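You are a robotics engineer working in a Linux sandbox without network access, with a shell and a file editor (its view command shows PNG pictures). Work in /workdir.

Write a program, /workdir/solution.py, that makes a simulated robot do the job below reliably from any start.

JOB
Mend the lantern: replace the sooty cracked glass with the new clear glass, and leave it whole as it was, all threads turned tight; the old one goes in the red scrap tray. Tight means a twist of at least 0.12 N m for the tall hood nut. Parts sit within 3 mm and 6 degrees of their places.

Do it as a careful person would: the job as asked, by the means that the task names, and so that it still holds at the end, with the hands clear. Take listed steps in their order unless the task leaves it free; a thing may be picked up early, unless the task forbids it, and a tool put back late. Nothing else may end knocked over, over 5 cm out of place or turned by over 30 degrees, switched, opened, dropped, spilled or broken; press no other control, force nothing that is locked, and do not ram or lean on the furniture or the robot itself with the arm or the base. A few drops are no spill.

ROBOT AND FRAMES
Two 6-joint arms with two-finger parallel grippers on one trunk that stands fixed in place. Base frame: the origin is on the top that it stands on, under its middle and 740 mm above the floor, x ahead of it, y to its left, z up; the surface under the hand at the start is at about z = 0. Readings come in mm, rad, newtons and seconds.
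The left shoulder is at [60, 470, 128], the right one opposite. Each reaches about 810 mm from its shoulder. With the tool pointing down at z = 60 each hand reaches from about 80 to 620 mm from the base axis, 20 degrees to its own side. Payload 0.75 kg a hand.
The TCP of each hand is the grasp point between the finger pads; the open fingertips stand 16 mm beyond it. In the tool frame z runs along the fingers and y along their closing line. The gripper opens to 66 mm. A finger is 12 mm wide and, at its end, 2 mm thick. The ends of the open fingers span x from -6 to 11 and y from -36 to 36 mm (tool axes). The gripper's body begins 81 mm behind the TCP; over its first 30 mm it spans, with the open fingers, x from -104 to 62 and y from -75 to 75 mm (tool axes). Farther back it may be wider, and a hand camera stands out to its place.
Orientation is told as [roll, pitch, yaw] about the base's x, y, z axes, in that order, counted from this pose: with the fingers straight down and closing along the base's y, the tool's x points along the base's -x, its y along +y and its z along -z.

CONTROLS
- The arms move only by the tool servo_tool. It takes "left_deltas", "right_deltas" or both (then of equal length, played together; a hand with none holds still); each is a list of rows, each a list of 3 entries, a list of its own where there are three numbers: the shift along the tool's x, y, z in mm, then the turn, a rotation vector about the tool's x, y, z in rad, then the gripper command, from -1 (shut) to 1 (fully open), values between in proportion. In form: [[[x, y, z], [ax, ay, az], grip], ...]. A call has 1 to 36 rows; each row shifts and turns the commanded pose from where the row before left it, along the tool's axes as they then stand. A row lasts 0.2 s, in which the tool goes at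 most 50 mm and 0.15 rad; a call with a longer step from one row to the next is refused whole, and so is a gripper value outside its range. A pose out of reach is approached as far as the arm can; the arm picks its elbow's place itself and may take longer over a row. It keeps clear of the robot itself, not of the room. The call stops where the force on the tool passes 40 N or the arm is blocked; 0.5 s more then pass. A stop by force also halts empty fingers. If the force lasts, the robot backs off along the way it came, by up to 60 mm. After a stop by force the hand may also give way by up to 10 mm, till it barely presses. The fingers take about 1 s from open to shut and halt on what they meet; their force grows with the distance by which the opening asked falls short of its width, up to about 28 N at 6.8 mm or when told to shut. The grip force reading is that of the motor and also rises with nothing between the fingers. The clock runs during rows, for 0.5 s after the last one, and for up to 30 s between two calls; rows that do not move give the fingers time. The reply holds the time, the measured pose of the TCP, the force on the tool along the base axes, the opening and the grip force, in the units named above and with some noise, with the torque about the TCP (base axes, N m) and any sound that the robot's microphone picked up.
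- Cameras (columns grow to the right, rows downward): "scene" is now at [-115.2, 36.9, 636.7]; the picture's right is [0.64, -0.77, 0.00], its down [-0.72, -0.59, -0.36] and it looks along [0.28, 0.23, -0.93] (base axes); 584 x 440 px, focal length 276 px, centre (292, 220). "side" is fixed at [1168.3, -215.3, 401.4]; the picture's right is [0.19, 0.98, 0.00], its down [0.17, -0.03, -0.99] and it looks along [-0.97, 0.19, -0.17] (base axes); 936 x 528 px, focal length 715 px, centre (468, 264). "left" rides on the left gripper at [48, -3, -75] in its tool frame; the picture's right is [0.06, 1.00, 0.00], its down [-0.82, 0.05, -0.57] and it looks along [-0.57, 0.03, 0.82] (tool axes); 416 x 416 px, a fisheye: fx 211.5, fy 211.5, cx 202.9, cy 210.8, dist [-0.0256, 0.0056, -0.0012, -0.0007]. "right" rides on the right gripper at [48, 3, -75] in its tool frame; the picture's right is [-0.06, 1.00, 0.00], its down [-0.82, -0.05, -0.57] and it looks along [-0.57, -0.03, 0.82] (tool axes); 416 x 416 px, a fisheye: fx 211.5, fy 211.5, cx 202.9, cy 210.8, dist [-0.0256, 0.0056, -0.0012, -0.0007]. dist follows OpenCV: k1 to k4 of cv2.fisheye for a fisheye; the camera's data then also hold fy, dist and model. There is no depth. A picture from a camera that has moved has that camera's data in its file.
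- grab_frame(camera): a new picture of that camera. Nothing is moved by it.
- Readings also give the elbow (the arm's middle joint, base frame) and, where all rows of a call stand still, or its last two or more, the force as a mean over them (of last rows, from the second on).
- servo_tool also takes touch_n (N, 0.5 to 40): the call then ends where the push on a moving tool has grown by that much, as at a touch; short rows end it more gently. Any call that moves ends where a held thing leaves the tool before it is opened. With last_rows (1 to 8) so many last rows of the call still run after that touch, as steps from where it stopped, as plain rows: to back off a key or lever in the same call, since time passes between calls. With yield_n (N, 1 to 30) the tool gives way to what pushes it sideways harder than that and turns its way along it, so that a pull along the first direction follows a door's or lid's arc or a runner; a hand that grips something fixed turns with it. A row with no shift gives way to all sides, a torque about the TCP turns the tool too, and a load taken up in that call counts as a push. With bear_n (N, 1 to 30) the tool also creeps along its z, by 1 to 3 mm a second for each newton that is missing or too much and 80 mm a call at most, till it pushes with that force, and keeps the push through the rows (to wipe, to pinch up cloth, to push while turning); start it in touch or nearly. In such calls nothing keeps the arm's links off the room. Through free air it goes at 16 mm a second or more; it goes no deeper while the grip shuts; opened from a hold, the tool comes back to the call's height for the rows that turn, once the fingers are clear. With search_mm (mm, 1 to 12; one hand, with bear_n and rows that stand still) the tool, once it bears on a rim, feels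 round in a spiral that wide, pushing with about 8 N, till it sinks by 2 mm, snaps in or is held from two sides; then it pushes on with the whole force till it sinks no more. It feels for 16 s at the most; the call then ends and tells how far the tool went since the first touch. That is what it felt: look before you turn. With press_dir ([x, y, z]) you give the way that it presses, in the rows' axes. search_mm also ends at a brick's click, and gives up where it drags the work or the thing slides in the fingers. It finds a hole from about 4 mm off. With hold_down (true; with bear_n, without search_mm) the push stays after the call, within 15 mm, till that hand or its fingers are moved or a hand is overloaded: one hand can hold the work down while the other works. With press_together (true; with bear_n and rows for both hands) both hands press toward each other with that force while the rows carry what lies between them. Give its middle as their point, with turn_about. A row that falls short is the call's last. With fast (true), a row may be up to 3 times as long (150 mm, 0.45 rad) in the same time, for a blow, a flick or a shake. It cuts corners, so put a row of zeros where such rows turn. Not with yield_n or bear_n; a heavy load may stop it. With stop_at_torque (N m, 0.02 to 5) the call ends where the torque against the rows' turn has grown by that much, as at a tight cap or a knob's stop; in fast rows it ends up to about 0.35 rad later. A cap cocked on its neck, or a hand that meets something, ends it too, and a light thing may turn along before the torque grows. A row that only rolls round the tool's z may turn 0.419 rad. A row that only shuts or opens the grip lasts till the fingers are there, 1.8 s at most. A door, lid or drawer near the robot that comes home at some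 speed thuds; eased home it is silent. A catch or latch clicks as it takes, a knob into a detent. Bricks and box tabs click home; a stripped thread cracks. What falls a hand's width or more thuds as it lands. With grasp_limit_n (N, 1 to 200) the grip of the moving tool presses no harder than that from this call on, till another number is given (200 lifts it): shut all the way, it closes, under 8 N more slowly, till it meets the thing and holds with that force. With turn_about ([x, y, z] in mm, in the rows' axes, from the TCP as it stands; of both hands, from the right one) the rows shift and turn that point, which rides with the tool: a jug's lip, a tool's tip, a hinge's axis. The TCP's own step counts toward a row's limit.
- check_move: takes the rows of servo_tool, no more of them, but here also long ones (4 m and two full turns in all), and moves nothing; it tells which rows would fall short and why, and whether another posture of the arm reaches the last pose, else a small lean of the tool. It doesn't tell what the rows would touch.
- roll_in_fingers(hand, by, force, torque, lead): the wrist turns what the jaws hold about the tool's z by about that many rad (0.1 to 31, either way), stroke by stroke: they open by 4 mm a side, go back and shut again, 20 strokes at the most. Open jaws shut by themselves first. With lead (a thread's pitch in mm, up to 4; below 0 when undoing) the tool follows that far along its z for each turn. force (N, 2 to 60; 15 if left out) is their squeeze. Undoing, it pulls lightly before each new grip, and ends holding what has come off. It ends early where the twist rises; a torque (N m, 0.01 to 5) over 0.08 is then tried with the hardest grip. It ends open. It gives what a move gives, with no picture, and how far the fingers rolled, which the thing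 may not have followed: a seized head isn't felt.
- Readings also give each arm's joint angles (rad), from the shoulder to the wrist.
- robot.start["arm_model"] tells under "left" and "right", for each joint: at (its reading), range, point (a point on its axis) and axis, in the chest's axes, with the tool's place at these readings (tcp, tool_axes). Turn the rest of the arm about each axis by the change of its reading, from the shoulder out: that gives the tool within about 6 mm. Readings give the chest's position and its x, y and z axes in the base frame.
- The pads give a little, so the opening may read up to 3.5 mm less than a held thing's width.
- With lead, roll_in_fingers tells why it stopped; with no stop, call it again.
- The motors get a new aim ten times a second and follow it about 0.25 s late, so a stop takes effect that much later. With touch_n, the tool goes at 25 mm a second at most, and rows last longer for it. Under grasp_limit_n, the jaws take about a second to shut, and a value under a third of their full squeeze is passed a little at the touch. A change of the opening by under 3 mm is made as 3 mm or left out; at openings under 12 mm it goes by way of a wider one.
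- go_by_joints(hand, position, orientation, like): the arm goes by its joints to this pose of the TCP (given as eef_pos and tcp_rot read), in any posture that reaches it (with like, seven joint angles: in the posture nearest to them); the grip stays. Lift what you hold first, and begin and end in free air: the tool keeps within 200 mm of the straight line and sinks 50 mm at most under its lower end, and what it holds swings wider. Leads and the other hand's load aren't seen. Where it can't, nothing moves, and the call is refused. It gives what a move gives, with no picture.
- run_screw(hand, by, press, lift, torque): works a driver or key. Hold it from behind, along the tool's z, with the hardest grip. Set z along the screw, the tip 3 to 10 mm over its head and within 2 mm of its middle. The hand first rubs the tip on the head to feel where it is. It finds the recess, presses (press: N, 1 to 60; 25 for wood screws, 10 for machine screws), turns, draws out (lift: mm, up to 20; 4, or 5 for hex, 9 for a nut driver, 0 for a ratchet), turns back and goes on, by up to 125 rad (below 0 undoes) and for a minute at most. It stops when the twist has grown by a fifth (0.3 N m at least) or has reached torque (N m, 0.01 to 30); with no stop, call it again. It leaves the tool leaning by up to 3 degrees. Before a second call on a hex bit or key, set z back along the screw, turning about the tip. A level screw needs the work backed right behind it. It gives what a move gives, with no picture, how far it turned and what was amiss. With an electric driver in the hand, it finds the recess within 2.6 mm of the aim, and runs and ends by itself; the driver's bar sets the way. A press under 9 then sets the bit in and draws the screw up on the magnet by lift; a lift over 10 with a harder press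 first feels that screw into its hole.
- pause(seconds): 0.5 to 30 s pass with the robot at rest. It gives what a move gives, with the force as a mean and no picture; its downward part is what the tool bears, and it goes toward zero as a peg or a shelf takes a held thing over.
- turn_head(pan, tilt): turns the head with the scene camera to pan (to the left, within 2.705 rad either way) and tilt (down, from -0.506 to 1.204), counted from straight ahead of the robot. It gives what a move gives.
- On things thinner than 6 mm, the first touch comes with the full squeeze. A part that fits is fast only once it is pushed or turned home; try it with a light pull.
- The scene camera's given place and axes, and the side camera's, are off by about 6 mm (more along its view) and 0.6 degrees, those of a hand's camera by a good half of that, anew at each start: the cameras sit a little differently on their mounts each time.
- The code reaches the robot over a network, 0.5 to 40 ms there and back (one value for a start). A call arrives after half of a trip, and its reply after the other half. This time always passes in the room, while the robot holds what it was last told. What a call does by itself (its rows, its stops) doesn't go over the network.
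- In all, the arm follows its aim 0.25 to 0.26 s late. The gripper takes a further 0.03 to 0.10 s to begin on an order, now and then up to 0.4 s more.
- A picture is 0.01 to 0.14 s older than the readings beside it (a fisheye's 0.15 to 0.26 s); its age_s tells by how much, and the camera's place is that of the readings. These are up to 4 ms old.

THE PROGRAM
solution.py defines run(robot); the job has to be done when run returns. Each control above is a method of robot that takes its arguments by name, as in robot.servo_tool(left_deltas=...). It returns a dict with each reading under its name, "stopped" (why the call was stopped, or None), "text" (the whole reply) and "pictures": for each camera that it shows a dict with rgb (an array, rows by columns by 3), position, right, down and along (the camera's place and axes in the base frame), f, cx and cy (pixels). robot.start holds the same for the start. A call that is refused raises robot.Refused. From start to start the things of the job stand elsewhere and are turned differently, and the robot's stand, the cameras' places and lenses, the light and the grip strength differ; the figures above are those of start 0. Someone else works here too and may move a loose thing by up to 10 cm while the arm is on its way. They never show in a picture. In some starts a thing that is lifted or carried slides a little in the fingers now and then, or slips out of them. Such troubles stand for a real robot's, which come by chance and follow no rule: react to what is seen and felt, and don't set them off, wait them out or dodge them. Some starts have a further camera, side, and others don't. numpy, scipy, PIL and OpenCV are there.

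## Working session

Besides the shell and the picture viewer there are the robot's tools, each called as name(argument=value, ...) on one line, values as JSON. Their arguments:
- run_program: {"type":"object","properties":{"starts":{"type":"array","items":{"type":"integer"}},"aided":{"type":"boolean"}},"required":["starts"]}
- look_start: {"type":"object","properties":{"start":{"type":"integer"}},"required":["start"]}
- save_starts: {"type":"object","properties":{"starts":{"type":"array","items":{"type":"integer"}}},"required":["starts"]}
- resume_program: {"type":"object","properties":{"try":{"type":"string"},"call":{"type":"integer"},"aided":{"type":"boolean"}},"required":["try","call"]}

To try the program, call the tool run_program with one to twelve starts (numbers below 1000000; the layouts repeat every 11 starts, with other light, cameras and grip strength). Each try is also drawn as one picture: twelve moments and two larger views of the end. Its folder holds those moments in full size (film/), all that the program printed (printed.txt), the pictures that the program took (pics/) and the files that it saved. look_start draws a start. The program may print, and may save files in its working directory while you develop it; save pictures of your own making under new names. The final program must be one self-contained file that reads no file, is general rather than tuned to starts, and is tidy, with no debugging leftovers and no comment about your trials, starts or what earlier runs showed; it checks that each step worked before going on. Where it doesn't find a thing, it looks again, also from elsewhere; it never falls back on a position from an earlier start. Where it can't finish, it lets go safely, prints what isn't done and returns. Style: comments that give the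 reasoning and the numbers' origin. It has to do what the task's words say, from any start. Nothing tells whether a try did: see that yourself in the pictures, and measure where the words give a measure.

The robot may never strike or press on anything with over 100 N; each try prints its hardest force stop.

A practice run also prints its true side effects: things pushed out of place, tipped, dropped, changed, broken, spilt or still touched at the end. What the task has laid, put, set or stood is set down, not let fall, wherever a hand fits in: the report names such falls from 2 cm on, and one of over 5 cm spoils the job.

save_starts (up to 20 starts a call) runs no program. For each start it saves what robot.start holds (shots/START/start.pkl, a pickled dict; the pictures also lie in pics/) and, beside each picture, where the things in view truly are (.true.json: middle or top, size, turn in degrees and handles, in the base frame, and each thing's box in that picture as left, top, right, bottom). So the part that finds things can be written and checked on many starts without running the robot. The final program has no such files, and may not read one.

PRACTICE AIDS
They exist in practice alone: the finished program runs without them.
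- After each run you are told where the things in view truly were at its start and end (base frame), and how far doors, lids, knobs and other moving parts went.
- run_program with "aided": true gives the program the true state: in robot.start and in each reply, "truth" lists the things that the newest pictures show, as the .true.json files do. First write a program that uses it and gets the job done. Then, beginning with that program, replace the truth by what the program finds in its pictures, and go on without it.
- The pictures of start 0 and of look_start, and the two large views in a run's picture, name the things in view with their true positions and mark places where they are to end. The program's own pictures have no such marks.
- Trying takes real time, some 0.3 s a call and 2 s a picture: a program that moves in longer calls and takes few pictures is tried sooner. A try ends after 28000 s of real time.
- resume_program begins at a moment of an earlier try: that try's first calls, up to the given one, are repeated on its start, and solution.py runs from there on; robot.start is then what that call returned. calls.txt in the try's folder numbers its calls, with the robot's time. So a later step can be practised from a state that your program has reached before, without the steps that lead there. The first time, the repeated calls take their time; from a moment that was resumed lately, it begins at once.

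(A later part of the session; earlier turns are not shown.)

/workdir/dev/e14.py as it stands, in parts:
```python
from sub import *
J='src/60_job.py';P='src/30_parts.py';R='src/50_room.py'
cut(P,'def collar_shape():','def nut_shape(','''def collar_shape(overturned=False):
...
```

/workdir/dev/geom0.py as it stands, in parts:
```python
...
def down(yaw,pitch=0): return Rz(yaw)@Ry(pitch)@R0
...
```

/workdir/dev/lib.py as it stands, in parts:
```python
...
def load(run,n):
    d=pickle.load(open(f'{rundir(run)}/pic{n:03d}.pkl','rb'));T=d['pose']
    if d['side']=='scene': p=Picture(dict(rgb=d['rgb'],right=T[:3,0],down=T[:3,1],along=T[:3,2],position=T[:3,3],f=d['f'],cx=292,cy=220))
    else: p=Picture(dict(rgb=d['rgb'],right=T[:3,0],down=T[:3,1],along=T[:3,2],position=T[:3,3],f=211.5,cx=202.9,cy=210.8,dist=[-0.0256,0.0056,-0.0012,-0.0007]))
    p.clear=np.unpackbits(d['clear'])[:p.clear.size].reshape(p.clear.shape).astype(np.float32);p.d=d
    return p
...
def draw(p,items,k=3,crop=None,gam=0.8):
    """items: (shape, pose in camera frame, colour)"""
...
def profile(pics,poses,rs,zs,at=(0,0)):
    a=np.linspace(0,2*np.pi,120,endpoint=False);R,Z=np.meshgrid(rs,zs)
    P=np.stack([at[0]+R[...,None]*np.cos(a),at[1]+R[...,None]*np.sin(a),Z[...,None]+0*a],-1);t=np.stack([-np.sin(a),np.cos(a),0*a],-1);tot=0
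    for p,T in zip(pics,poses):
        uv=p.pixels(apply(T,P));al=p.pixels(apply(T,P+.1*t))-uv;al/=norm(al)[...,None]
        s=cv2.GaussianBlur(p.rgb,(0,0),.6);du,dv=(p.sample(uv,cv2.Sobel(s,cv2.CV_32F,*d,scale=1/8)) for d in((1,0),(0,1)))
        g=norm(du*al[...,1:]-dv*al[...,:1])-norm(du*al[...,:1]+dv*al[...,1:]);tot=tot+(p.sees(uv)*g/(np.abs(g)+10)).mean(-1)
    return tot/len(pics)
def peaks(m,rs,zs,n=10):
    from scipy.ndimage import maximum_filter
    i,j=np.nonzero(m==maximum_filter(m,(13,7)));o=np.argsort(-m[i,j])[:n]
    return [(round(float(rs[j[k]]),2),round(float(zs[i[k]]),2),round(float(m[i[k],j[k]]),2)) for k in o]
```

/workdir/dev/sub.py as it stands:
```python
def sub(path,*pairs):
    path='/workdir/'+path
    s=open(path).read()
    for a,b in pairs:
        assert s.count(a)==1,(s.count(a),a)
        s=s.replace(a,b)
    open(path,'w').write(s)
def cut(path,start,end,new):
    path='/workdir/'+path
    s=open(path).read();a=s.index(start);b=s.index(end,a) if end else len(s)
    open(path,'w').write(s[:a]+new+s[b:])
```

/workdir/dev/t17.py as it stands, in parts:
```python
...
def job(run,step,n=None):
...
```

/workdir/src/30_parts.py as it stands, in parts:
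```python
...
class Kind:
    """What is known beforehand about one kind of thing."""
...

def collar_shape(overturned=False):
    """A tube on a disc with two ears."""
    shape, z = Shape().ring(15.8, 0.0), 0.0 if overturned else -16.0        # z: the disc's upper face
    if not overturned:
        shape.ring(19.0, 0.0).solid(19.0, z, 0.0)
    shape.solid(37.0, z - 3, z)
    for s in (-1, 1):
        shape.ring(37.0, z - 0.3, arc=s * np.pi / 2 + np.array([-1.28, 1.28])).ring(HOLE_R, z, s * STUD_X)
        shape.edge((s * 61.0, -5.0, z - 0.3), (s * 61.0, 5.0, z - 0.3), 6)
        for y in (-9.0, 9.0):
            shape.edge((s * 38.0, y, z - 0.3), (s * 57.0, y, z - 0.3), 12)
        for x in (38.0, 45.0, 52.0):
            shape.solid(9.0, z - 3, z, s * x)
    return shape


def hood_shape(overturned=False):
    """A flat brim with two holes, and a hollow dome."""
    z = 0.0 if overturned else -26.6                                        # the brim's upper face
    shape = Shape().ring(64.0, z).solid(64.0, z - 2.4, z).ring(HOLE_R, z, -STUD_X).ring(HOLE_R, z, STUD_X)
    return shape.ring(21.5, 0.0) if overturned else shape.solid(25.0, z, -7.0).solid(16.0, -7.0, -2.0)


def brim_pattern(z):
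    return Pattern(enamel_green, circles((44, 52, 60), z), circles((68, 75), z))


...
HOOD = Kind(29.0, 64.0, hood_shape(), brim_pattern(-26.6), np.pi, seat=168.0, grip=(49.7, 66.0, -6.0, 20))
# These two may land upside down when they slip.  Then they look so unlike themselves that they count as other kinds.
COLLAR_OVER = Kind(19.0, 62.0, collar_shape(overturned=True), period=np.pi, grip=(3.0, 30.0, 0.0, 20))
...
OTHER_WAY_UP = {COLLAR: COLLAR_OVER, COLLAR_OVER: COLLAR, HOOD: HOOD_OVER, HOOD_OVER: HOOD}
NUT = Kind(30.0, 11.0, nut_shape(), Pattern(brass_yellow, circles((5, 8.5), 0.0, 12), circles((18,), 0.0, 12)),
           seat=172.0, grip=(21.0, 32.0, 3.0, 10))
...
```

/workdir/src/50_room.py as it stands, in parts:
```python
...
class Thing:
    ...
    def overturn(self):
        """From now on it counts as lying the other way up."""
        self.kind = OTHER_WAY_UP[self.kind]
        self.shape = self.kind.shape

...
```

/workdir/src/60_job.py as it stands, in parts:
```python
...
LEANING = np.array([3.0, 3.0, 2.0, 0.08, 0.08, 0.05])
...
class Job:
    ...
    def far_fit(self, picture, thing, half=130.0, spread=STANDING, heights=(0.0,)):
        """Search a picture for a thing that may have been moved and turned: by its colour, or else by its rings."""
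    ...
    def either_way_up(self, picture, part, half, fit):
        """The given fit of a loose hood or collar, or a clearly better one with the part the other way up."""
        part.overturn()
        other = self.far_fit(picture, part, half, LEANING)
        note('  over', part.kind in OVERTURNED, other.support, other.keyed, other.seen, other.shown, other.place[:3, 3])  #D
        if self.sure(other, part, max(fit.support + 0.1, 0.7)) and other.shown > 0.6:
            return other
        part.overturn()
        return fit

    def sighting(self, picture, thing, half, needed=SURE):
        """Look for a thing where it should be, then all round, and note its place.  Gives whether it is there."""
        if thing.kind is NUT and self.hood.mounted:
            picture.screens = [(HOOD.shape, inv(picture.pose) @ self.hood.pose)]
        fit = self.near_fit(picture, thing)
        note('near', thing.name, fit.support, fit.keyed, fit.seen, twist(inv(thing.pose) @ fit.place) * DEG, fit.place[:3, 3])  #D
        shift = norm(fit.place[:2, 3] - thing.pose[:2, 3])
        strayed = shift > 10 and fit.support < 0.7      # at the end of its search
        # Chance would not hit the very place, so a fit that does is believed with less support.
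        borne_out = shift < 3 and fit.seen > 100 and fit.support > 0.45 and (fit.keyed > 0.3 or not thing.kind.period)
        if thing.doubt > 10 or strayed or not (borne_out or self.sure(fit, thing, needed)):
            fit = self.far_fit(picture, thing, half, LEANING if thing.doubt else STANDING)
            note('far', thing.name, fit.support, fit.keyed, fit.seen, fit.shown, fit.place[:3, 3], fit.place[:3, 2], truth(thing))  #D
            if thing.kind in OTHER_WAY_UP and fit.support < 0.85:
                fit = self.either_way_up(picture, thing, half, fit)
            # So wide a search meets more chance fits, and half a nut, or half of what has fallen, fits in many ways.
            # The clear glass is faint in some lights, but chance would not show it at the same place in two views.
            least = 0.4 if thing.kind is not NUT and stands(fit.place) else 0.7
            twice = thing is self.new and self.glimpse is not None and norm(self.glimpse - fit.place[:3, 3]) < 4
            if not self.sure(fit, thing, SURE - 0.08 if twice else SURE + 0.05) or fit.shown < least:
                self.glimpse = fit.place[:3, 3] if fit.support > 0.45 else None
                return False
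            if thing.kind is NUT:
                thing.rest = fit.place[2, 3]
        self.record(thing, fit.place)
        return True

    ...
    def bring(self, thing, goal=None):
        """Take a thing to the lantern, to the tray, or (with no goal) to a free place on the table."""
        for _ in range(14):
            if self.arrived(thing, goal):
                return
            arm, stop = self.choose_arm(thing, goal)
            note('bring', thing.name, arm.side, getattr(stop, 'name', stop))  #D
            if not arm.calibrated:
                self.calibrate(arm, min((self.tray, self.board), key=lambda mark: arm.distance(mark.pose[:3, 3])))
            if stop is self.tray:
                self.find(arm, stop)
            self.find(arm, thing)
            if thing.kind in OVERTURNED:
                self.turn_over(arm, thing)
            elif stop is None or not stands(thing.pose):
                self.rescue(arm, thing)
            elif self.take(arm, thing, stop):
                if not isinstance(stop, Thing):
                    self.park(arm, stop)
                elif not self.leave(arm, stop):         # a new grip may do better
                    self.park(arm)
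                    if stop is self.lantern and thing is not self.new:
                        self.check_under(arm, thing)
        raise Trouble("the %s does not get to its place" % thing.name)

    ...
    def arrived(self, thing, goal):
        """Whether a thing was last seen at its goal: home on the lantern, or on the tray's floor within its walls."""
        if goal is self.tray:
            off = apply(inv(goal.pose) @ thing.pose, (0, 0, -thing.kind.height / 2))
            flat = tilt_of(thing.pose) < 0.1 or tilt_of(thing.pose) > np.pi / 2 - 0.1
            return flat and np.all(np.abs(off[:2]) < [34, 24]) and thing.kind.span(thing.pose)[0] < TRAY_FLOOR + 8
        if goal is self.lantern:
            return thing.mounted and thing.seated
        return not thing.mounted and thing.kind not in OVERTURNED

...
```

```bash
cd /workdir && cat src/40_arm.py; cat dev/harness.py dev/r7.py dev/all.py dev/build.sh
```

```text
# ----------------------------------------------------------------------------------------------
# The arms.
# ----------------------------------------------------------------------------------------------

def camera_mount(side):
    """The hand camera's nominal pose in the tool frame, from the robot's data."""
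    s = 1 if side == "right" else -1
    u, _, v = np.linalg.svd([[-0.06 * s, -0.8167, -0.574], [0.9982, -0.049 * s, -0.0346 * s], [0, -0.575, 0.818]])
    return pose([48.0, 2.8 * s, -74.3], u @ v)


class Calibration:
    """What the pictures have taught about an arm: where its tool and camera truly are.

    The joints' readings are off by amounts that stay the same through a start, shoulder and elbow
    sag with the reach, and the camera sits off its mount.  These 14 numbers are fitted, along with
    the place of one upright thing (the mark), to sightings of it and of the hand's own fingers.
    """
    SPREAD = np.r_[0.025, 0.015, 0.025, 0.05, 0.025, 0.05,      # joint offsets: together the stated 2 to 6 degrees
                   3.0, 3.0, 7.0, 0.005, 0.005, 0.005,          # camera: the stated 3 mm and 0.3 degrees
                   0.005, 0.01,                                 # sag at full reach
                   8.0, 8.0, 0.2, 0.1]                          # the mark: x, y as surveyed, its known height, its turn
    # What the readings cannot repeat: an encoder step is 0.0015 rad, and the gears have play.
    SLACK = np.diag(np.square([0.35, 0.35, 0.35, 0.003, 0.003, 0.003]))
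    FINGER_SLACK = np.diag(np.square([0.15, 0.15, 0.15, 0.002, 0.002, 0.002]))

    def __init__(self, links, side):
        self.links, self.nominal = links, camera_mount(side)
        self.values, self.surveyed = np.zeros(18), np.eye(4)
        self.sightings, self.fingers = [], None

    def error(self, q, v=None):
        """True joint angles less the readings."""
        v = self.values if v is None else v
        upper, fore = np.sin(q[1] + 0.2), np.sin(q[1] + q[2])
        return v[:6] + np.r_[0, v[12] * (upper + fore) / 2, v[13] * fore, 0, 0, 0]

    def mount(self, v=None):
        return self.nominal @ nudge((self.values if v is None else v)[6:12])

    def mark(self, v=None):
        v = self.values if v is None else v
        return self.surveyed @ pose(v[14:17], rot_z(v[17]))

    def true_pose(self, q, v=None):
        return self.links.forward(q + self.error(q, v))

    def readings_for(self, T):
        q = self.links.inverse(T)
        return q - self.error(q - self.error(q))

    def begin(self, mark):
        """Start afresh on a mark that stands at about this pose."""
        self.surveyed, self.sightings = mark, []
        self.values[14:] = 0

    @staticmethod
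    def weights(fit, slack):
        return np.linalg.cholesky(np.linalg.inv(np.linalg.inv(fit.info + 1e-6 * np.eye(6)) + slack)).T

    def saw_mark(self, q, fit):
        """Take in a sighting.  Gives the worst of all sightings' misses, in units of their expected scatter."""
        self.sightings.append((q, inv(fit.pose), self.weights(fit, self.SLACK)))
        return self.solve()

    def saw_fingers(self, fit):
        self.fingers = fit
        self.solve()

    def solve(self):
        fingers = [(inv(fit.pose), self.weights(fit, self.FINGER_SLACK)) for fit in [self.fingers] if fit]

        def misses(v):
            mount, mark = self.mount(v), self.mark(v)
            return np.concatenate(
                [v / self.SPREAD] + [W @ twist(seen @ inv(mount)) for seen, W in fingers]
                + [W @ twist(seen @ inv(self.true_pose(q, v) @ mount) @ mark) for q, seen, W in self.sightings])

        best = least_squares(misses, self.values, x_scale=self.SPREAD, loss="soft_l1", f_scale=2.0, max_nfev=20)
        self.values = best.x
        return np.abs(misses(self.values)[len(self.values):]).max()


class Arm:
    """An arm that is moved by true poses: calibration and the joints' friction are allowed for."""
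    # Half the band in which a joint's friction lets its command move without it, from small steps to and fro.
    PLAY = np.radians([0.1, 0.42, 0.3, 0.16, 0.2, 0.1])

    def __init__(self, robot, side):
        self.robot, self.side = robot, side
        self.links = Linkage(side)
        self.cal, self.calibrated = Calibration(self.links, side), False
        self.load, self.grasp = None, None          # the thing that it holds, and that thing's pose in the tool frame
        self.turn, self.lean_out = 0.0, 0.0         # how it is gripped: the hand's turn in its frame, and the lean
        self.take(robot.start)
        self.grip = float(np.clip(self.width / 33.0 - 1, -1, 1))
        self.forget_command()

    # -- state

    def take(self, reply):
        s = self.side
        axes = Rotation.from_euler("xyz", reply[s + "_tcp_rot"]).as_matrix() @ FINGERS_DOWN
        self.q = self.links.inverse(pose(reply[s + "_eef_pos"], axes))
        self.width = reply[s + "_gripper_width"]
        self.force = np.array(reply.get(s + "_mean force", reply[s + "_wrist_force"]))
        self.twisting = -np.array(reply[s + "_ft_torque"]) @ axes[:, 2]     # N m against a roll about the tool's z
        self.reply = reply
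        if self.load and self.width < self.load.kind.width - 6:
            self.forget_command()
            raise Slip

    def forget_command(self):
        """After a stop the robot takes the measured pose for the commanded one."""
        self.command, self.lean = self.q.copy(), np.zeros(6)

    @property
    def tool(self):
        return self.cal.true_pose(self.q)

    def azimuth(self, p):
        return bearing(p[:2] - self.links.shoulder[:2])

    def distance(self, p):
        return norm(p[:2] - self.links.shoulder[:2])

    def reaches(self, T):
        return self.links.allows(self.cal.readings_for(T))

    # -- moving

    def rows(self, commands, step=45.0, turn=0.14):
        """The rows that lead through these joint angles; the robot takes 50 mm and 0.15 rad a row."""
        rows, last = [], self.links.forward(self.command)
        for q in commands:
            for T in straight(last, self.links.forward(q), step, turn):
                change = twist(inv(last) @ T)
                rows.append([change[:3].tolist(), change[3:].tolist(), self.grip])
                last = T
        return rows

    def run_rows(self, rows, **options):
        """Gives why the rows did not run to their end, or None."""
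        for i in range(0, len(rows), 36):
            self.take(self.robot.servo_tool(**{self.side + "_deltas": rows[i:i + 36]}, **options))
            if self.reply["stopped"] or "out of reach" in self.reply["text"]:
                why = self.reply["stopped"] or "out of reach"
                self.forget_command()
                if self.load:
                    self.pause(1.0)     # if it has slipped out, the fingers show that by shutting
                return why
        return None

    def send(self, commands, **options):
        """Run through a list of commanded joint angles.  Gives why it stopped, or None."""
        before, lag = self.q, self.command - self.q
        stopped = self.run_rows(self.rows(commands), **options)
        if not stopped:
            self.command = commands[-1]
            crept = np.clip(self.lean + (self.command - self.q - lag) / self.PLAY, -1, 1)
            self.lean = np.where(np.abs(self.q - before) > np.radians(0.1), np.sign(self.q - before), crept)
        return stopped

    def follow(self, joints, rest=1, **options):
        """Go through the given readings, with each joint's command led by its friction's band."""
        commands, last, lean = [], self.q, self.lean
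        bias = self.command - self.q - self.lean * self.PLAY
        for q in joints:
            turning = np.abs(q - last) > np.radians(0.04)
            lean = np.where(turning, np.sign(q - last), lean)
            last = np.where(turning, q, last)
            commands.append(q + bias + lean * self.PLAY)
        return self.send(commands + commands[-1:] * rest, **options)

    def go(self, T, step=10.0, **options):
        """A straight move to the true pose T."""
        return self.follow([self.cal.readings_for(P) for P in straight(self.tool, T, step)], **options)

    def miss(self, T, point):
        """How far a point of the tool is from where the pose T has it, and the turn that is missing (base axes)."""
        now = self.tool
        return apply(T, point) - apply(now, point), rot_log(T[:3, :3] @ now[:3, :3].T)

    def creep(self, shift, turn, point):
        """A small shift of a point of the tool, and a turn about the vertical, with the wrist's bends left alone.

        Those two joints stick and then jump by half a degree, which is 2 mm at the fingertips.
        """
        now = self.tool
        joints = [0, 1, 2, 5] if turn else [0, 1, 2]
        effects = []
        for j in joints:
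            T = self.cal.true_pose(self.q + 1e-4 * np.eye(6)[j])
            effects.append(np.r_[apply(T, point) - apply(now, point), rot_log(T[:3, :3] @ now[:3, :3].T)[2]] / 1e-4)
        q = self.q.copy()
        q[joints] += 0.8 * np.linalg.solve(np.array(effects).T[:len(joints)], np.r_[shift, turn][:len(joints)])
        return self.follow([q], rest=0)

    def settle(self, T, point=(0, 0, 0), within=0.4, arm=0.0, heights=1.2):
        """Small steps till a point of the tool is where the pose T has it.  Gives the miss sideways.

        arm is how far from that point something else has to be in place, so that the turn about the vertical
        counts too.  The joints stick and slip, so each step is partly chance, and the demand eases as steps are spent.
        """
        force = self.force
        for attempt in range(20):
            shift, turn = self.miss(T, point)
            slack = within * (1 + attempt / 8)
            high, turned = abs(shift[2]) > heights * (1 + attempt / 8), abs(turn[2]) * arm > 0.8 * slack
            if attempt < 4 and norm(turn[:2]) > 0.015:
                stopped = self.follow([self.q + 0.85 * (self.cal.readings_for(T) - self.q)], rest=0)
            elif high or turned or norm(shift[:2]) > slack:
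                stopped = self.creep(shift * [1, 1, high], turn[2] * turned, point)
            else:
                break
            if stopped or norm(self.force - force) > 18:        # more than friction: something is in the way
                break
        return norm(self.miss(T, point)[0][:2])

    def lower(self, T, point, entry=0.0, within=0.4, arm=0.0, beyond=7.0, bearing_n=5.0):
        """Let what is held down toward the pose T till it bears on something with bearing_n, or is beyond T.

        It is steered over its place till it is entry above T, where it meets what guides it; the hand starts
        6 mm or more above that.  Gives the height over T at which it ended.
        """
        pushes, lags, steered = [], [], False
        trace = []  #D
        for _ in range(150):
            shift = self.miss(T, point)[0]
            height = -shift[2]
            if not steered and height < entry + 5.0:
                self.settle(moved(T, max(height, entry + 3.5) * UP), point, within, arm, heights=2.5)
                steered = True
                note('  steered', self.miss(T, point)[0], np.degrees(self.miss(T, point)[1]))  #D
                continue
            if steered and entry and height > entry - 2:
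                stopped = self.creep([*shift[:2], -1.8], 0.0, point)
            else:
                above = self.tool if steered else moved(T, height * UP)
                stopped = self.follow([self.cal.readings_for(moved(above, -1.8 * UP))], rest=0)
            trace.append([*self.miss(T, point)[0], self.force[2]])  #D
            if stopped:
                break
            # While it sinks freely, the force reads the joints' friction alone: 3 N or more.  Once it bears, the force
            # grows by 2 N a mm, though it may go on sinking as the thing slides in the fingers.  Where there should be
            # nothing to bear on, it takes more than friction's changes to be believed.
            sunk = -self.miss(T, point)[0][2]
            sinks = height - sunk > 0.9
            excess = self.force[2] - max(np.percentile(pushes or [7.0], 75), 3.0)
            if excess > bearing_n + 1.5 * sinks + 7.0 * (not steered) or sunk < -beyond:
                if lags:
                    self.send([self.q + np.median(lags[-5:], axis=0)])      # take the push off before the fingers open
                break
            if sinks and (excess < 0.6 * bearing_n or not steered):
                pushes.append(self.force[2])
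                lags.append(self.command - self.q)
        note('  trace', ' | '.join('%.1f %.1f %.1f %.0f' % tuple(t) for t in trace))  #D
        return -self.miss(T, point)[0][2]

    def roll(self, angle, rate=0.4, **options):
        """Turn the wrist alone, about the tool's z, by rate a row at the most."""
        n = int(np.ceil(abs(angle) / rate))
        stopped = self.run_rows([[[0, 0, 0], [0, 0, angle / n], self.grip]] * n, **options) if n else None
        if n and not stopped:
            self.command = self.command + np.r_[np.zeros(5), self.links.sign * angle]
            self.lean = np.r_[self.lean[:5], np.sign(self.links.sign * angle)]
        return stopped

    def open_to(self, width):
        self.grip = float(np.clip(width / 33.0 - 1, -1, 1))
        self.send([self.command])

    def shut(self, squeeze):
        self.grip = -1.0
        self.send([self.command], grasp_limit_n=squeeze)

    def pause(self, seconds=0.5):
        self.take(self.robot.pause(seconds=seconds))

    def steady_twist(self, n=6):
        """The twist on the wrist as a mean: single readings scatter by 0.025 N m."""
        readings = [self.twisting]
        while len(readings) < n:
            self.pause()
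            readings.append(self.twisting)
        return np.mean(readings)

    # -- looking

    def look(self, at_fingers=False):
        """A picture of the hand camera, with its calibrated pose and with the fingers left out."""
        self.pause()        # a picture is up to 0.26 s old, and the arm is as late again
        picture = Picture(self.robot.grab_frame(camera=self.side)["pictures"][self.side])
        if at_fingers:
            self.measure_fingers(picture)
        picture.pose = self.tool @ self.cal.mount()
        for s in (-1, 1):
            corners = (FINGER_OUTLINE + [0, self.width / 2, 0]) * [1, s, 1]
            outline = np.vstack([np.linspace(a, b, 6) for a, b in zip(corners, np.roll(corners, -1, 0))])
            picture.cover(apply(inv(self.cal.mount()), outline))
        picture.clear[345:] = 0                                     # the gripper's body
        return picture

    def measure_fingers(self, picture):
        """The empty fingers' edges tell where the camera sits on the hand.

        Their ribs make faint edges 3 mm inside the true ones, so the fit with the most contrast of all
        pictures is kept; the fingers stand out best against the pale table.
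        """
        shape = finger_edges(self.width)
        starts = search(picture, shape, inv(self.cal.nominal), offsets(9.0, 1.0, np.arange(-18.0, 19.0, 2.0)), 8)
        fit = max((Fit(picture, shape, T, [4, 4, 4, 0.005, 0.005, 0.005], (4, 2.5, 1.5)) for _, T in starts),
                  key=lambda f: f.contrast)
        note('  fingers', fit.support, fit.contrast, twist(inv(self.cal.nominal) @ inv(fit.pose))[:3])  #D
        if fit.support > 0.88 and fit.contrast > (self.cal.fingers.contrast if self.cal.fingers else 0.7):
            self.cal.saw_fingers(fit)

# development only: logs what the program sees and does
import pickle, time, traceback, re, os
LOG=open('log.txt','w',buffering=1)
DEG=np.array([1,1,1,57.3,57.3,57.3])
NOW={'t':0,'call':0,'pic':0,'truth':{},'job':None}
def note(*a):
    with np.printoptions(precision=1,suppress=True,linewidth=200):
        print('[%d %.0fs p%d]'%(NOW['call'],NOW['t'],NOW['pic']),*[('%.2f'%x if isinstance(x,float) else x) for x in a],file=LOG)
class Spy:
    def __init__(s,r): s._r=r; s.start=r.start; s.Refused=r.Refused
    def __getattr__(s,n):
        f=getattr(s._r,n)
        def g(**k):
            L=f(**k)
            NOW['call']+=1
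            if 'time_s' in L: NOW['t']=L['time_s']
            pass
            if L.get('truth') and n=='grab_frame': NOW['truth']=L['truth']
            if L.get('stopped'): note('STOP',n,{a:b for a,b in k.items() if 'deltas' not in a},L['stopped'][:150])
            extra=[l[:200] for l in L['text'].split('\n') if not l.startswith(('time_s','left_','right_','chest','head pan','taken','left joints','right joints','stopped','pictures','paused','waited','stops so far'))]
            if extra and n not in('check_move','grab_frame','pause'): note('TEXT',n,extra)
            return L
        return g
NAMES={'lantern':'tank','tray':'red scrap','board':'board','old glass':'sooty','new glass':'new clear','collar':'collar','hood':'green hood'}
def truth(th):
    name=NAMES.get(th.name,'nut')
    return ' '.join('T(%d,%d,%d y%d t%d)'%(*t['centre'][:2],t['foot_top_z'][1],t['yaw'],t.get('tilt',0)) for t in (NOW['truth'] or []) if name in t['name'] and 'centre' in t)
_look=Arm.look
def look(self,*a,**k):
    p=_look(self,*a,**k); NOW['pic']+=1;j=NOW['job']
    pickle.dump(dict(n=NOW['pic'],side=self.side,rgb=p.rgb.astype(np.uint8),clear=np.packbits(p.clear>0.5),pose=p.pose,mount=self.cal.mount(),q=self.q,width=self.width,truth=NOW['truth'],
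        load=self.load and self.load.name,grasp=self.grasp,things={t.name:(t.pose,t.mounted,t.rise,t.rest) for t in j.room.things},t=NOW['t']),open('pic%03d.pkl'%NOW['pic'],'wb'))
    return p
Arm.look=look
def status(a,tag=''):
    T=a.tool; s=a.side
    note(tag,'p',T[:3,3],'tilt',np.degrees(T[:2,2]),'roll %.2f'%a.q[5],'F',a.force,'tw %.3f'%a.twisting,'w',a.width,a.reply[s+'_gripper_force'])
def save_state(j,i):
    arms=[{k:v for k,v in a.__dict__.items() if k not in('robot','links','cal','reply','load')}|{'load':a.load and a.load.name,'cal':{k:v for k,v in a.cal.__dict__.items() if k not in('links','fingers')}} for a in j.arms]
    things=[{k:v for k,v in t.__dict__.items() if k not in('kind','shape','lying')} for t in j.room.things]
    pickle.dump(dict(arms=arms,things=things,fixed=j.room.fixed,bare=j.room.bare,main=j.main and j.main.side,call=NOW['call']),open('state%02d.pkl'%i,'wb'))
def load_state(j,path):
    d=pickle.load(open(path,'rb'))
    for t,x in zip(j.room.things,d['things']): t.__dict__.update(x)
    for a,x in zip(j.arms,d['arms']):
        a.cal.__dict__.update(x.pop('cal'));a.cal.fingers=None;a.__dict__.update(x);a.load=a.load and [t for t in j.room.things if t.name==a.load][0]
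        if a.side==d['main']: j.main=a
    j.room.fixed,j.room.bare=d['fixed'],d['bare'];NOW['call']=d['call']
def drive(robot,resume=None,last=99):
    """resume=(run dir, step)"""
    j=NOW['job']=Job(Spy(robot));t0=time.time()
    if resume: load_state(j,'/workdir/runs/%s/state%02d.pkl'%resume)
    try:
        for i,(name,step) in enumerate(j.steps()):
            if resume and i<resume[1]: continue
            save_state(j,i);note('STEP',i,name,'real %.0f cpu %.0f'%(time.time()-t0,time.process_time()))
            if i>last: break
            j.do(step)
        else: save_state(j,i+1);note('STEP',i+1,'END')
    except Exception as e:
        note(traceback.format_exc());print('failed',name,repr(e));j.let_go()
    return j
def run(robot):
    j=NOW['job']=Job(Spy(robot))
    load_state(j,'/workdir/runs/030_start67/state13.pkl')
    a=j.main;nut=j.nuts[1]
    def t(tag):
        a.look()
        status(a,tag);note('     ',truth(j.lantern),truth(nut),a.reply[a.side+'_ft_torque'])
    t('start')
    yaws=j.sweep(a,nut)
    a.open_to(32);t('opened')
    g=pointing_down(nut.pose[:3,3]+NUT.grip_z*UP,yaws[1])
    ang=a.links.sign*(a.cal.readings_for(g)[5]-a.q[5]);note('angle',ang,nut.pose[:3,3])
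    for i in range(9):
        a.roll(ang/9);t('roll %d'%i)
def run(robot):
    drive(robot)
#!/bin/bash
# usage: build.sh [experiment.py]   (without: the final file, with the development lines taken out)
cd /workdir
if [ -n "$1" ]; then cat src/*.py dev/harness.py "$1" > solution.py; else cat src/*.py | grep -v '#D$' > solution.py; fi
python3 -m py_compile solution.py
```

```bash
cd /workdir && sed -n 60,171p src/10_geometry.py; cat dev/lib.py dev/t17.py dev/x3.py; ls runs/030_start68 | head -20; grep -n "SLIP\|STEP\|found" runs/030_start68/log.txt | cut -c1-200 | head -20
```

```text
def nudge(v):
    """The pose made of a shift v[:3] and a rotation vector v[3:]."""
    return pose(v[:3], rot_exp(v[3:6]))


def twist(T):
    """The inverse of nudge."""
    return np.r_[T[:3, 3], rot_log(T[:3, :3])]


def moved(T, shift):
    """T shifted along the base axes."""
    return pose(T[:3, 3] + shift, T[:3, :3])


def upright(xy, z=0.0, yaw=0.0):
    return pose([xy[0], xy[1], z], rot_z(yaw))


def pointing_down(p, yaw, lean=0.0):
    """A tool pose; lean swings the fingertips forward, the way that the hand camera looks."""
    return pose(p, rot_z(yaw) @ rot_y(-lean) @ FINGERS_DOWN)


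def yaw_of(T):
    return np.arctan2(T[1, 0], T[0, 0])


def hand_yaw(T):
    """The yaw that pointing_down takes for the tool pose T."""
    return yaw_of(T @ pose(R=FINGERS_DOWN))


def tilt_of(T):
    return np.arccos(min(abs(T[2, 2]), 1.0))


def stands(T):
    """Whether a thing is the right way up, if perhaps leaning."""
    return T[2, 2] > 0.85


def bearing(v):
    return np.arctan2(v[1], v[0])


def heading(a):
    return np.array([np.cos(a), np.sin(a)])


def wrap(a, period=2 * np.pi):
    return (a + period / 2) % period - period / 2


def norm(v):
    return np.linalg.norm(v, axis=-1)


def ramp(x, none, full):
    """0 at none, 1 at full."""
    return np.clip((x - none) / (full - none), 0, 1)


def straight(A, B, step=25.0, turn=0.1):
    """Poses from A (left out) to B on a straight line."""
    shift, spin = B[:3, 3] - A[:3, 3], rot_log(A[:3, :3].T @ B[:3, :3])
    n = int(max(1, np.ceil(norm(shift) / step), np.ceil(norm(spin) / turn)))
    return [pose(A[:3, 3] + shift * i / n, A[:3, :3] @ rot_exp(spin * i / n)) for i in range(1, n + 1)]


class Linkage:
    """One arm's six joints.  The lengths are those between the points of robot.start["arm_model"]."""
    UPPER = np.array([60.0, 0.0, 300.0])
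    FOREARM, HAND = 300.0, 199.8
    # The joints' ranges less room for their reading errors; the elbow also stays bent a little,
    # since a stretched arm cannot correct its reach.
    LOW = np.array([-2.9, -1.7, 0.42, -1.2, 0.35, -2.92])
    HIGH = np.array([2.9, 1.17, 2.9, 1.2, 2.15, 2.92])

    def __init__(self, side):
        self.sign = 1 if side == "right" else -1        # the left arm counts its rolls the other way
        self.shoulder = np.array([60.0, -470.0 * self.sign, 128.0])

    def chain(self, q):
        """Elbow, wrist and tool pose at the joint angles q."""
        s = self.sign
        upper = rot_z(s * q[0]) @ rot_y(q[1])
        fore = upper @ rot_y(q[2])
        tool = fore @ rot_z(s * q[3]) @ rot_y(q[4]) @ rot_z(s * q[5])
        elbow = self.shoulder + upper @ self.UPPER
        wrist = elbow + fore[:, 2] * self.FOREARM
        return elbow, wrist, pose(wrist + tool[:, 2] * self.HAND, tool)

    def forward(self, q):
        return self.chain(q)[2]

    def inverse(self, T):
        """The joint angles with the elbow up; beyond its reach the arm is stretched toward T."""
        w = T[:3, 3] - self.HAND * T[:3, 2] - self.shoulder
        a, b, crank = norm(self.UPPER), self.FOREARM, np.arctan2(self.UPPER[0], self.UPPER[2])
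        bend = np.arccos(np.clip((w @ w - a * a - b * b) / (2 * a * b), -1, 1))
        lift = np.arctan2(norm(w[:2]), w[2]) - np.arctan2(b * np.sin(bend), a + b * np.cos(bend))
        M = (rot_z(bearing(w)) @ rot_y(lift + bend)).T @ T[:3, :3]
        s = self.sign
        return np.array([s * bearing(w), lift - crank, bend + crank, s * np.arctan2(M[1, 2], M[0, 2]),
                         np.arccos(np.clip(M[2, 2], -1, 1)), s * np.arctan2(M[2, 1], -M[2, 0])])

    def allows(self, q):
        return bool(np.all(q > self.LOW) and np.all(q < self.HIGH))


import sys,glob,pickle,numpy as np,cv2
sys.path.insert(0,'/workdir/dev')
exec("".join(l for f in sorted(glob.glob("/workdir/src/*.py")) for l in open(f) if not l.rstrip().endswith("#D")))
from mont import mont,plot
from PIL import Image
np.set_printoptions(precision=2,suppress=True,linewidth=200)
def rundir(run): return glob.glob('/workdir/runs/'+run+'*')[0] if '_' not in run else '/workdir/runs/'+run.replace('_','_start')
def load(run,n):
    d=pickle.load(open(f'{rundir(run)}/pic{n:03d}.pkl','rb'));T=d['pose']
    if d['side']=='scene': p=Picture(dict(rgb=d['rgb'],right=T[:3,0],down=T[:3,1],along=T[:3,2],position=T[:3,3],f=d['f'],cx=292,cy=220))
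    else: p=Picture(dict(rgb=d['rgb'],right=T[:3,0],down=T[:3,1],along=T[:3,2],position=T[:3,3],f=211.5,cx=202.9,cy=210.8,dist=[-0.0256,0.0056,-0.0012,-0.0007]))
    p.clear=np.unpackbits(d['clear'])[:p.clear.size].reshape(p.clear.shape).astype(np.float32);p.d=d
    return p
def tr(p,name): return [t for t in p.d['truth'] or [] if name in t['name']]
def draw(p,items,k=3,crop=None,gam=0.8):
    """items: (shape, pose in camera frame, colour)"""
    im=cv2.resize((255*(p.rgb/255)**gam).astype(np.uint8),None,fx=k,fy=k,interpolation=cv2.INTER_CUBIC);al=[]
    for sh,T,c in items:
        P=sh.in_sight(T).points if isinstance(sh,Shape) else sh
        uv=p.project(apply(T,P));al.append(uv)
        for u in uv[p.sees(uv)]: cv2.circle(im,tuple(np.round(((u+.5)*k-.5)*16).astype(int)),14,c,-1,cv2.LINE_AA,4)
    if crop is None: return im
    if np.isscalar(crop):
        al=np.vstack(al);m=(al.min(0)+al.max(0))/2;m=np.clip(m,crop/2,np.array(p.rgb.shape[1::-1])-crop/2).astype(int);crop=[m[0]-crop//2,m[1]-crop//2,m[0]+crop//2,m[1]+crop//2]
    return im[int(crop[1]*k):int(crop[3]*k),int(crop[0]*k):int(crop[2]*k)]
def profile(pics,poses,rs,zs,at=(0,0)):
    a=np.linspace(0,2*np.pi,120,endpoint=False);R,Z=np.meshgrid(rs,zs)
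    P=np.stack([at[0]+R[...,None]*np.cos(a),at[1]+R[...,None]*np.sin(a),Z[...,None]+0*a],-1);t=np.stack([-np.sin(a),np.cos(a),0*a],-1);tot=0
    for p,T in zip(pics,poses):
        uv=p.pixels(apply(T,P));al=p.pixels(apply(T,P+.1*t))-uv;al/=norm(al)[...,None]
        s=cv2.GaussianBlur(p.rgb,(0,0),.6);du,dv=(p.sample(uv,cv2.Sobel(s,cv2.CV_32F,*d,scale=1/8)) for d in((1,0),(0,1)))
        g=norm(du*al[...,1:]-dv*al[...,:1])-norm(du*al[...,:1]+dv*al[...,1:]);tot=tot+(p.sees(uv)*g/(np.abs(g)+10)).mean(-1)
    return tot/len(pics)
def peaks(m,rs,zs,n=10):
    from scipy.ndimage import maximum_filter
    i,j=np.nonzero(m==maximum_filter(m,(13,7)));o=np.argsort(-m[i,j])[:n]
    return [(round(float(rs[j[k]]),2),round(float(zs[i[k]]),2),round(float(m[i[k],j[k]]),2)) for k in o]
from lib import *
import os
class R: 
    def __init__(s,st): s.start=st
def job(run,step,n=None):
    st=pickle.load(open('/workdir/shots/0/start.pkl','rb'))
    j=Job(R(st))
    d=pickle.load(open(rundir(run)+'/state%02d.pkl'%step,'rb'))
    for t,x in zip(j.room.things,d['things']): t.__dict__.update(x)
    for a,x in zip(j.arms,d['arms']):
        a.cal.__dict__.update(x.pop('cal'));a.__dict__.update(x);a.load=None
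        if a.side==d['main']: j.main=a
    j.room.fixed,j.room.bare=d['fixed'],d['bare']
    if n:
        p=load(run,n);a=[a for a in j.arms if a.side==p.d['side']][0];a.q=p.d['q'];a.width=p.d['width'];a.grasp=p.d['grasp']
        for t in j.room.things:
            t.pose,t.mounted,t.rise,t.rest=p.d['things'][t.name]
            if t.name==p.d['load']: a.load=t
    return j
if __name__=='__main__':
    n=len(glob.glob(rundir('014_0')+'/pic*.pkl'));step=len(glob.glob(rundir('014_0')+'/state*.pkl'))-1
    j=job('014_0',step,n);a=j.main;print(a.load.name,a.tool[:3,3],a.q)
    p=j.parking(a,a.load);print(p)
    for dz in (0,10,20,40,80): print(dz,j.room.gaps(a,[a.cal.readings_for(moved(a.tool,dz*UP))]),a.reaches(moved(a.tool,dz*UP)),a.cal.readings_for(moved(a.tool,dz*UP)))
from t17 import *
import sys,time
ims=[]
for a in sys.argv[1:]:
    run,step,n,who=a.split(':');n=int(n)
    j=job(run,int(step),n);th=getattr(j,who);th.mounted=False;th.rest=th.kind.height;fs=[]
    for k in range(2):
        p=load(run,n);t0=time.time()
        f=j.far_fit(p,th,140.,LEANING);fs.append((f,th.shape))
        print(a,'over' if th.kind in OVERTURNED else 'up  ','%.2f keyed %.2f seen %d shown %.2f'%(f.support,f.keyed,f.seen,f.shown),f.place[:3,3],f.place[:3,2],'%.1fs'%(time.time()-t0))
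        th.overturn()
    ims.append(draw(load(run,n),[(s,f.pose,c) for (f,s),c in zip(fs,((255,0,0),(255,255,0)))],k=1.6,crop=[20,20,390,350],gam=0.9))
while len(ims)%3: ims.append(0*ims[0])
Image.fromarray(np.vstack([np.hstack(ims[i:i+3]) for i in range(0,len(ims),3)])).save('m.png')
calls.txt
film
film.png
log.txt
pic001.pkl
pic002.pkl
pic003.pkl
pic004.pkl
pic005.pkl
pic006.pkl
pic007.pkl
pic008.pkl
pic009.pkl
pic010.pkl
pic011.pkl
pic012.pkl
pic013.pkl
pic014.pkl
pic015.pkl
pic016.pkl
1:[0 0s p0] STEP 0 find the things real 0 cpu 1
5:[10 11s p0] STEP 1 look the lantern over real 17 cpu 1
24:[29 52s p6] STEP 2 take off the first nut real 88 cpu 11
70:[142 198s p22] STEP 3 take off the second nut real 443 cpu 17
115:[259 352s p37] STEP 4 take off the hood real 790 cpu 22
127:[275 376s p40] SLIP hood [ 89.3 179.3 221.9]
136:[289 396s p44] found hood [110.6 273.   45.1] 
137:[289 396s p44] STEP 5 take off the collar real 864 cpu 28
154:[327 440s p49] STEP 6 put the old glass in the tray real 938 cpu 29
206:[427 582s p67] STEP 7 put on the new glass real 1177 cpu 45
227:[474 657s p74] STEP 8 put on the collar real 1306 cpu 59
245:[517 704s p80] STEP 9 put on the hood real 1392 cpu 62
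```

```bash
cd /workdir/dev && cat > e15.py <<'EOF'
from sub import sub, cut
import shutil
# the collar stays as it was; only the hood has an upside-down model
cut('src/30_parts.py', 'def collar_shape(', 'def hood_shape(', open('/workdir/dev/src_032/30_parts.py').read().split('def hood_shape(')[0].split('\n\n\ndef collar_shape(')[1].join(['def collar_shape(','']))
cut('src/30_parts.py', '# These two may land', 'NUT = Kind', '''# A hood that slips may land upside down.  It then looks so unlike itself that it counts as another kind.
HOOD_OVER = Kind(29.0, 64.0, hood_shape(overturned=True), brim_pattern(0.0), np.pi, grip=(2.4, 30.0, 0.0, 20))
''')
sub('src/50_room.py', ('''        self.kind = OTHER_WAY_UP[self.kind]
''','''        self.kind = HOOD_OVER if self.kind is HOOD else HOOD
'''),('"""From now on it counts as lying the other way up."""','"""From now on the hood counts as lying the other way up."""'))
EOF
cat sub.py; python3 e15.py; diff src_032/30_parts.py ../src/30_parts.py
```

```text
def sub(path,*pairs):
    path='/workdir/'+path
    s=open(path).read()
    for a,b in pairs:
        assert s.count(a)==1,(s.count(a),a)
        s=s.replace(a,b)
    open(path,'w').write(s)
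def cut(path,start,end,new):
    path='/workdir/'+path
    s=open(path).read();a=s.index(start);b=s.index(end,a) if end else len(s)
    open(path,'w').write(s[:a]+new+s[b:])
101,104c101,109
< def hood_shape():
<     """A flat brim with two holes, and a dome."""
<     shape = Shape().ring(64.0, -26.6).solid(64.0, -29.0, -26.6).solid(25.0, -26.6, -7.0).solid(16.0, -7.0, -2.0)
<     return shape.ring(HOLE_R, -26.6, -STUD_X).ring(HOLE_R, -26.6, STUD_X)
---
> def hood_shape(overturned=False):
>     """A flat brim with two holes, and a hollow dome."""
>     z = 0.0 if overturned else -26.6                                        # the brim's upper face
>     shape = Shape().ring(64.0, z).solid(64.0, z - 2.4, z).ring(HOLE_R, z, -STUD_X).ring(HOLE_R, z, STUD_X)
>     return shape.ring(21.5, 0.0) if overturned else shape.solid(25.0, z, -7.0).solid(16.0, -7.0, -2.0)
> 
> 
> def brim_pattern(z):
>     return Pattern(enamel_green, circles((44, 52, 60), z), circles((68, 75), z))
121,122c126,128
< HOOD = Kind(29.0, 64.0, hood_shape(), Pattern(enamel_green, circles((44, 52, 60), -26.6), circles((68, 75), -26.6)),
<             np.pi, seat=168.0, grip=(49.7, 66.0, -6.0, 20))
---
> HOOD = Kind(29.0, 64.0, hood_shape(), brim_pattern(-26.6), np.pi, seat=168.0, grip=(49.7, 66.0, -6.0, 20))
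> # A hood that slips may land upside down.  It then looks so unlike itself that it counts as another kind.
> HOOD_OVER = Kind(29.0, 64.0, hood_shape(overturned=True), brim_pattern(0.0), np.pi, grip=(2.4, 30.0, 0.0, 20))
```

```bash
cd /workdir/dev && cat > x4.py <<'EOF'
from t17 import *
pics=[];poses=[]
for n in (41,42,43,44):
    j=job('030_68',4,n);th=j.hood;th.mounted=False;th.rest=29.;th.overturn()
    p=load('030_68',n);f=j.far_fit(p,th,140.,LEANING);print(n,f.support,f.place[:3,3],f.place[:3,2])
    pics.append(load('030_68',n));poses.append(f.pose)
rs=np.arange(10,70,0.25);zs=np.arange(-30,4,0.25)
m=profile(pics,poses,rs,zs);print(peaks(m,rs,zs,14))
ims=[draw(p,[(HOOD_OVER.shape,T,(255,255,0))],k=3.5,crop=200,gam=0.6) for p,T in zip(pics,poses)]
Image.fromarray(np.vstack([np.hstack(ims[:2]),np.hstack(ims[2:])])).save('m.png')
EOF
sed -i 's/thing.kind in OVERTURNED/thing.kind is HOOD_OVER/; s/thing.kind not in OVERTURNED/thing.kind is not HOOD_OVER/; s/part.kind in OVERTURNED/part.kind is HOOD_OVER/; s/thing.kind in OTHER_WAY_UP/thing is self.hood/' ../src/60_job.py; python3 x4.py
```

```text
41 0.7521008403361344 [109.28 273.58  29.32] [-0.   -0.03  1.  ]
42 0.7520325203252033 [109.39 274.1   28.96] [-0.   -0.02  1.  ]
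43 0.6796536796536796 [109.78 273.66  29.38] [ 0. -0.  1.]
44 0.7754010695187166 [108.79 273.95  28.1 ] [-0.02 -0.01  1.  ]
[(10.0, -30.0, 0.0), (10.25, -30.0, 0.0), (10.5, -30.0, 0.0), (10.75, -30.0, 0.0), (11.0, -30.0, 0.0), (11.25, -30.0, 0.0), (11.5, -30.0, 0.0), (11.75, -30.0, 0.0), (12.0, -30.0, 0.0), (12.25, -30.0, 0.0), (12.5, -30.0, 0.0), (12.75, -30.0, 0.0), (13.0, -30.0, 0.0), (13.25, -30.0, 0.0)]
```

```bash
cd /workdir/dev && sed -i 's/m=profile(pics,poses,rs,zs)/m=profile(pics,[p.pose@T for p,T in zip(pics,poses)],rs,zs)/' x4.py && python3 x4.py
```

```text
41 0.7521008403361344 [109.28 273.58  29.32] [-0.   -0.03  1.  ]
42 0.7520325203252033 [109.39 274.1   28.96] [-0.   -0.02  1.  ]
43 0.6796536796536796 [109.78 273.66  29.38] [ 0. -0.  1.]
44 0.7754010695187166 [108.79 273.95  28.1 ] [-0.02 -0.01  1.  ]
[(20.75, -0.25, 0.68), (64.0, 0.0, 0.55), (19.75, -16.75, 0.43), (15.5, -20.0, 0.26), (17.75, -25.75, 0.23), (69.75, 3.75, 0.07), (69.75, 0.5, 0.06), (56.0, -5.25, 0.02), (55.25, 3.75, 0.02), (37.25, 0.5, 0.02), (37.5, -4.5, 0.02), (41.25, 3.75, 0.01), (42.0, -4.25, 0.01), (36.0, -19.25, 0.01)]
```

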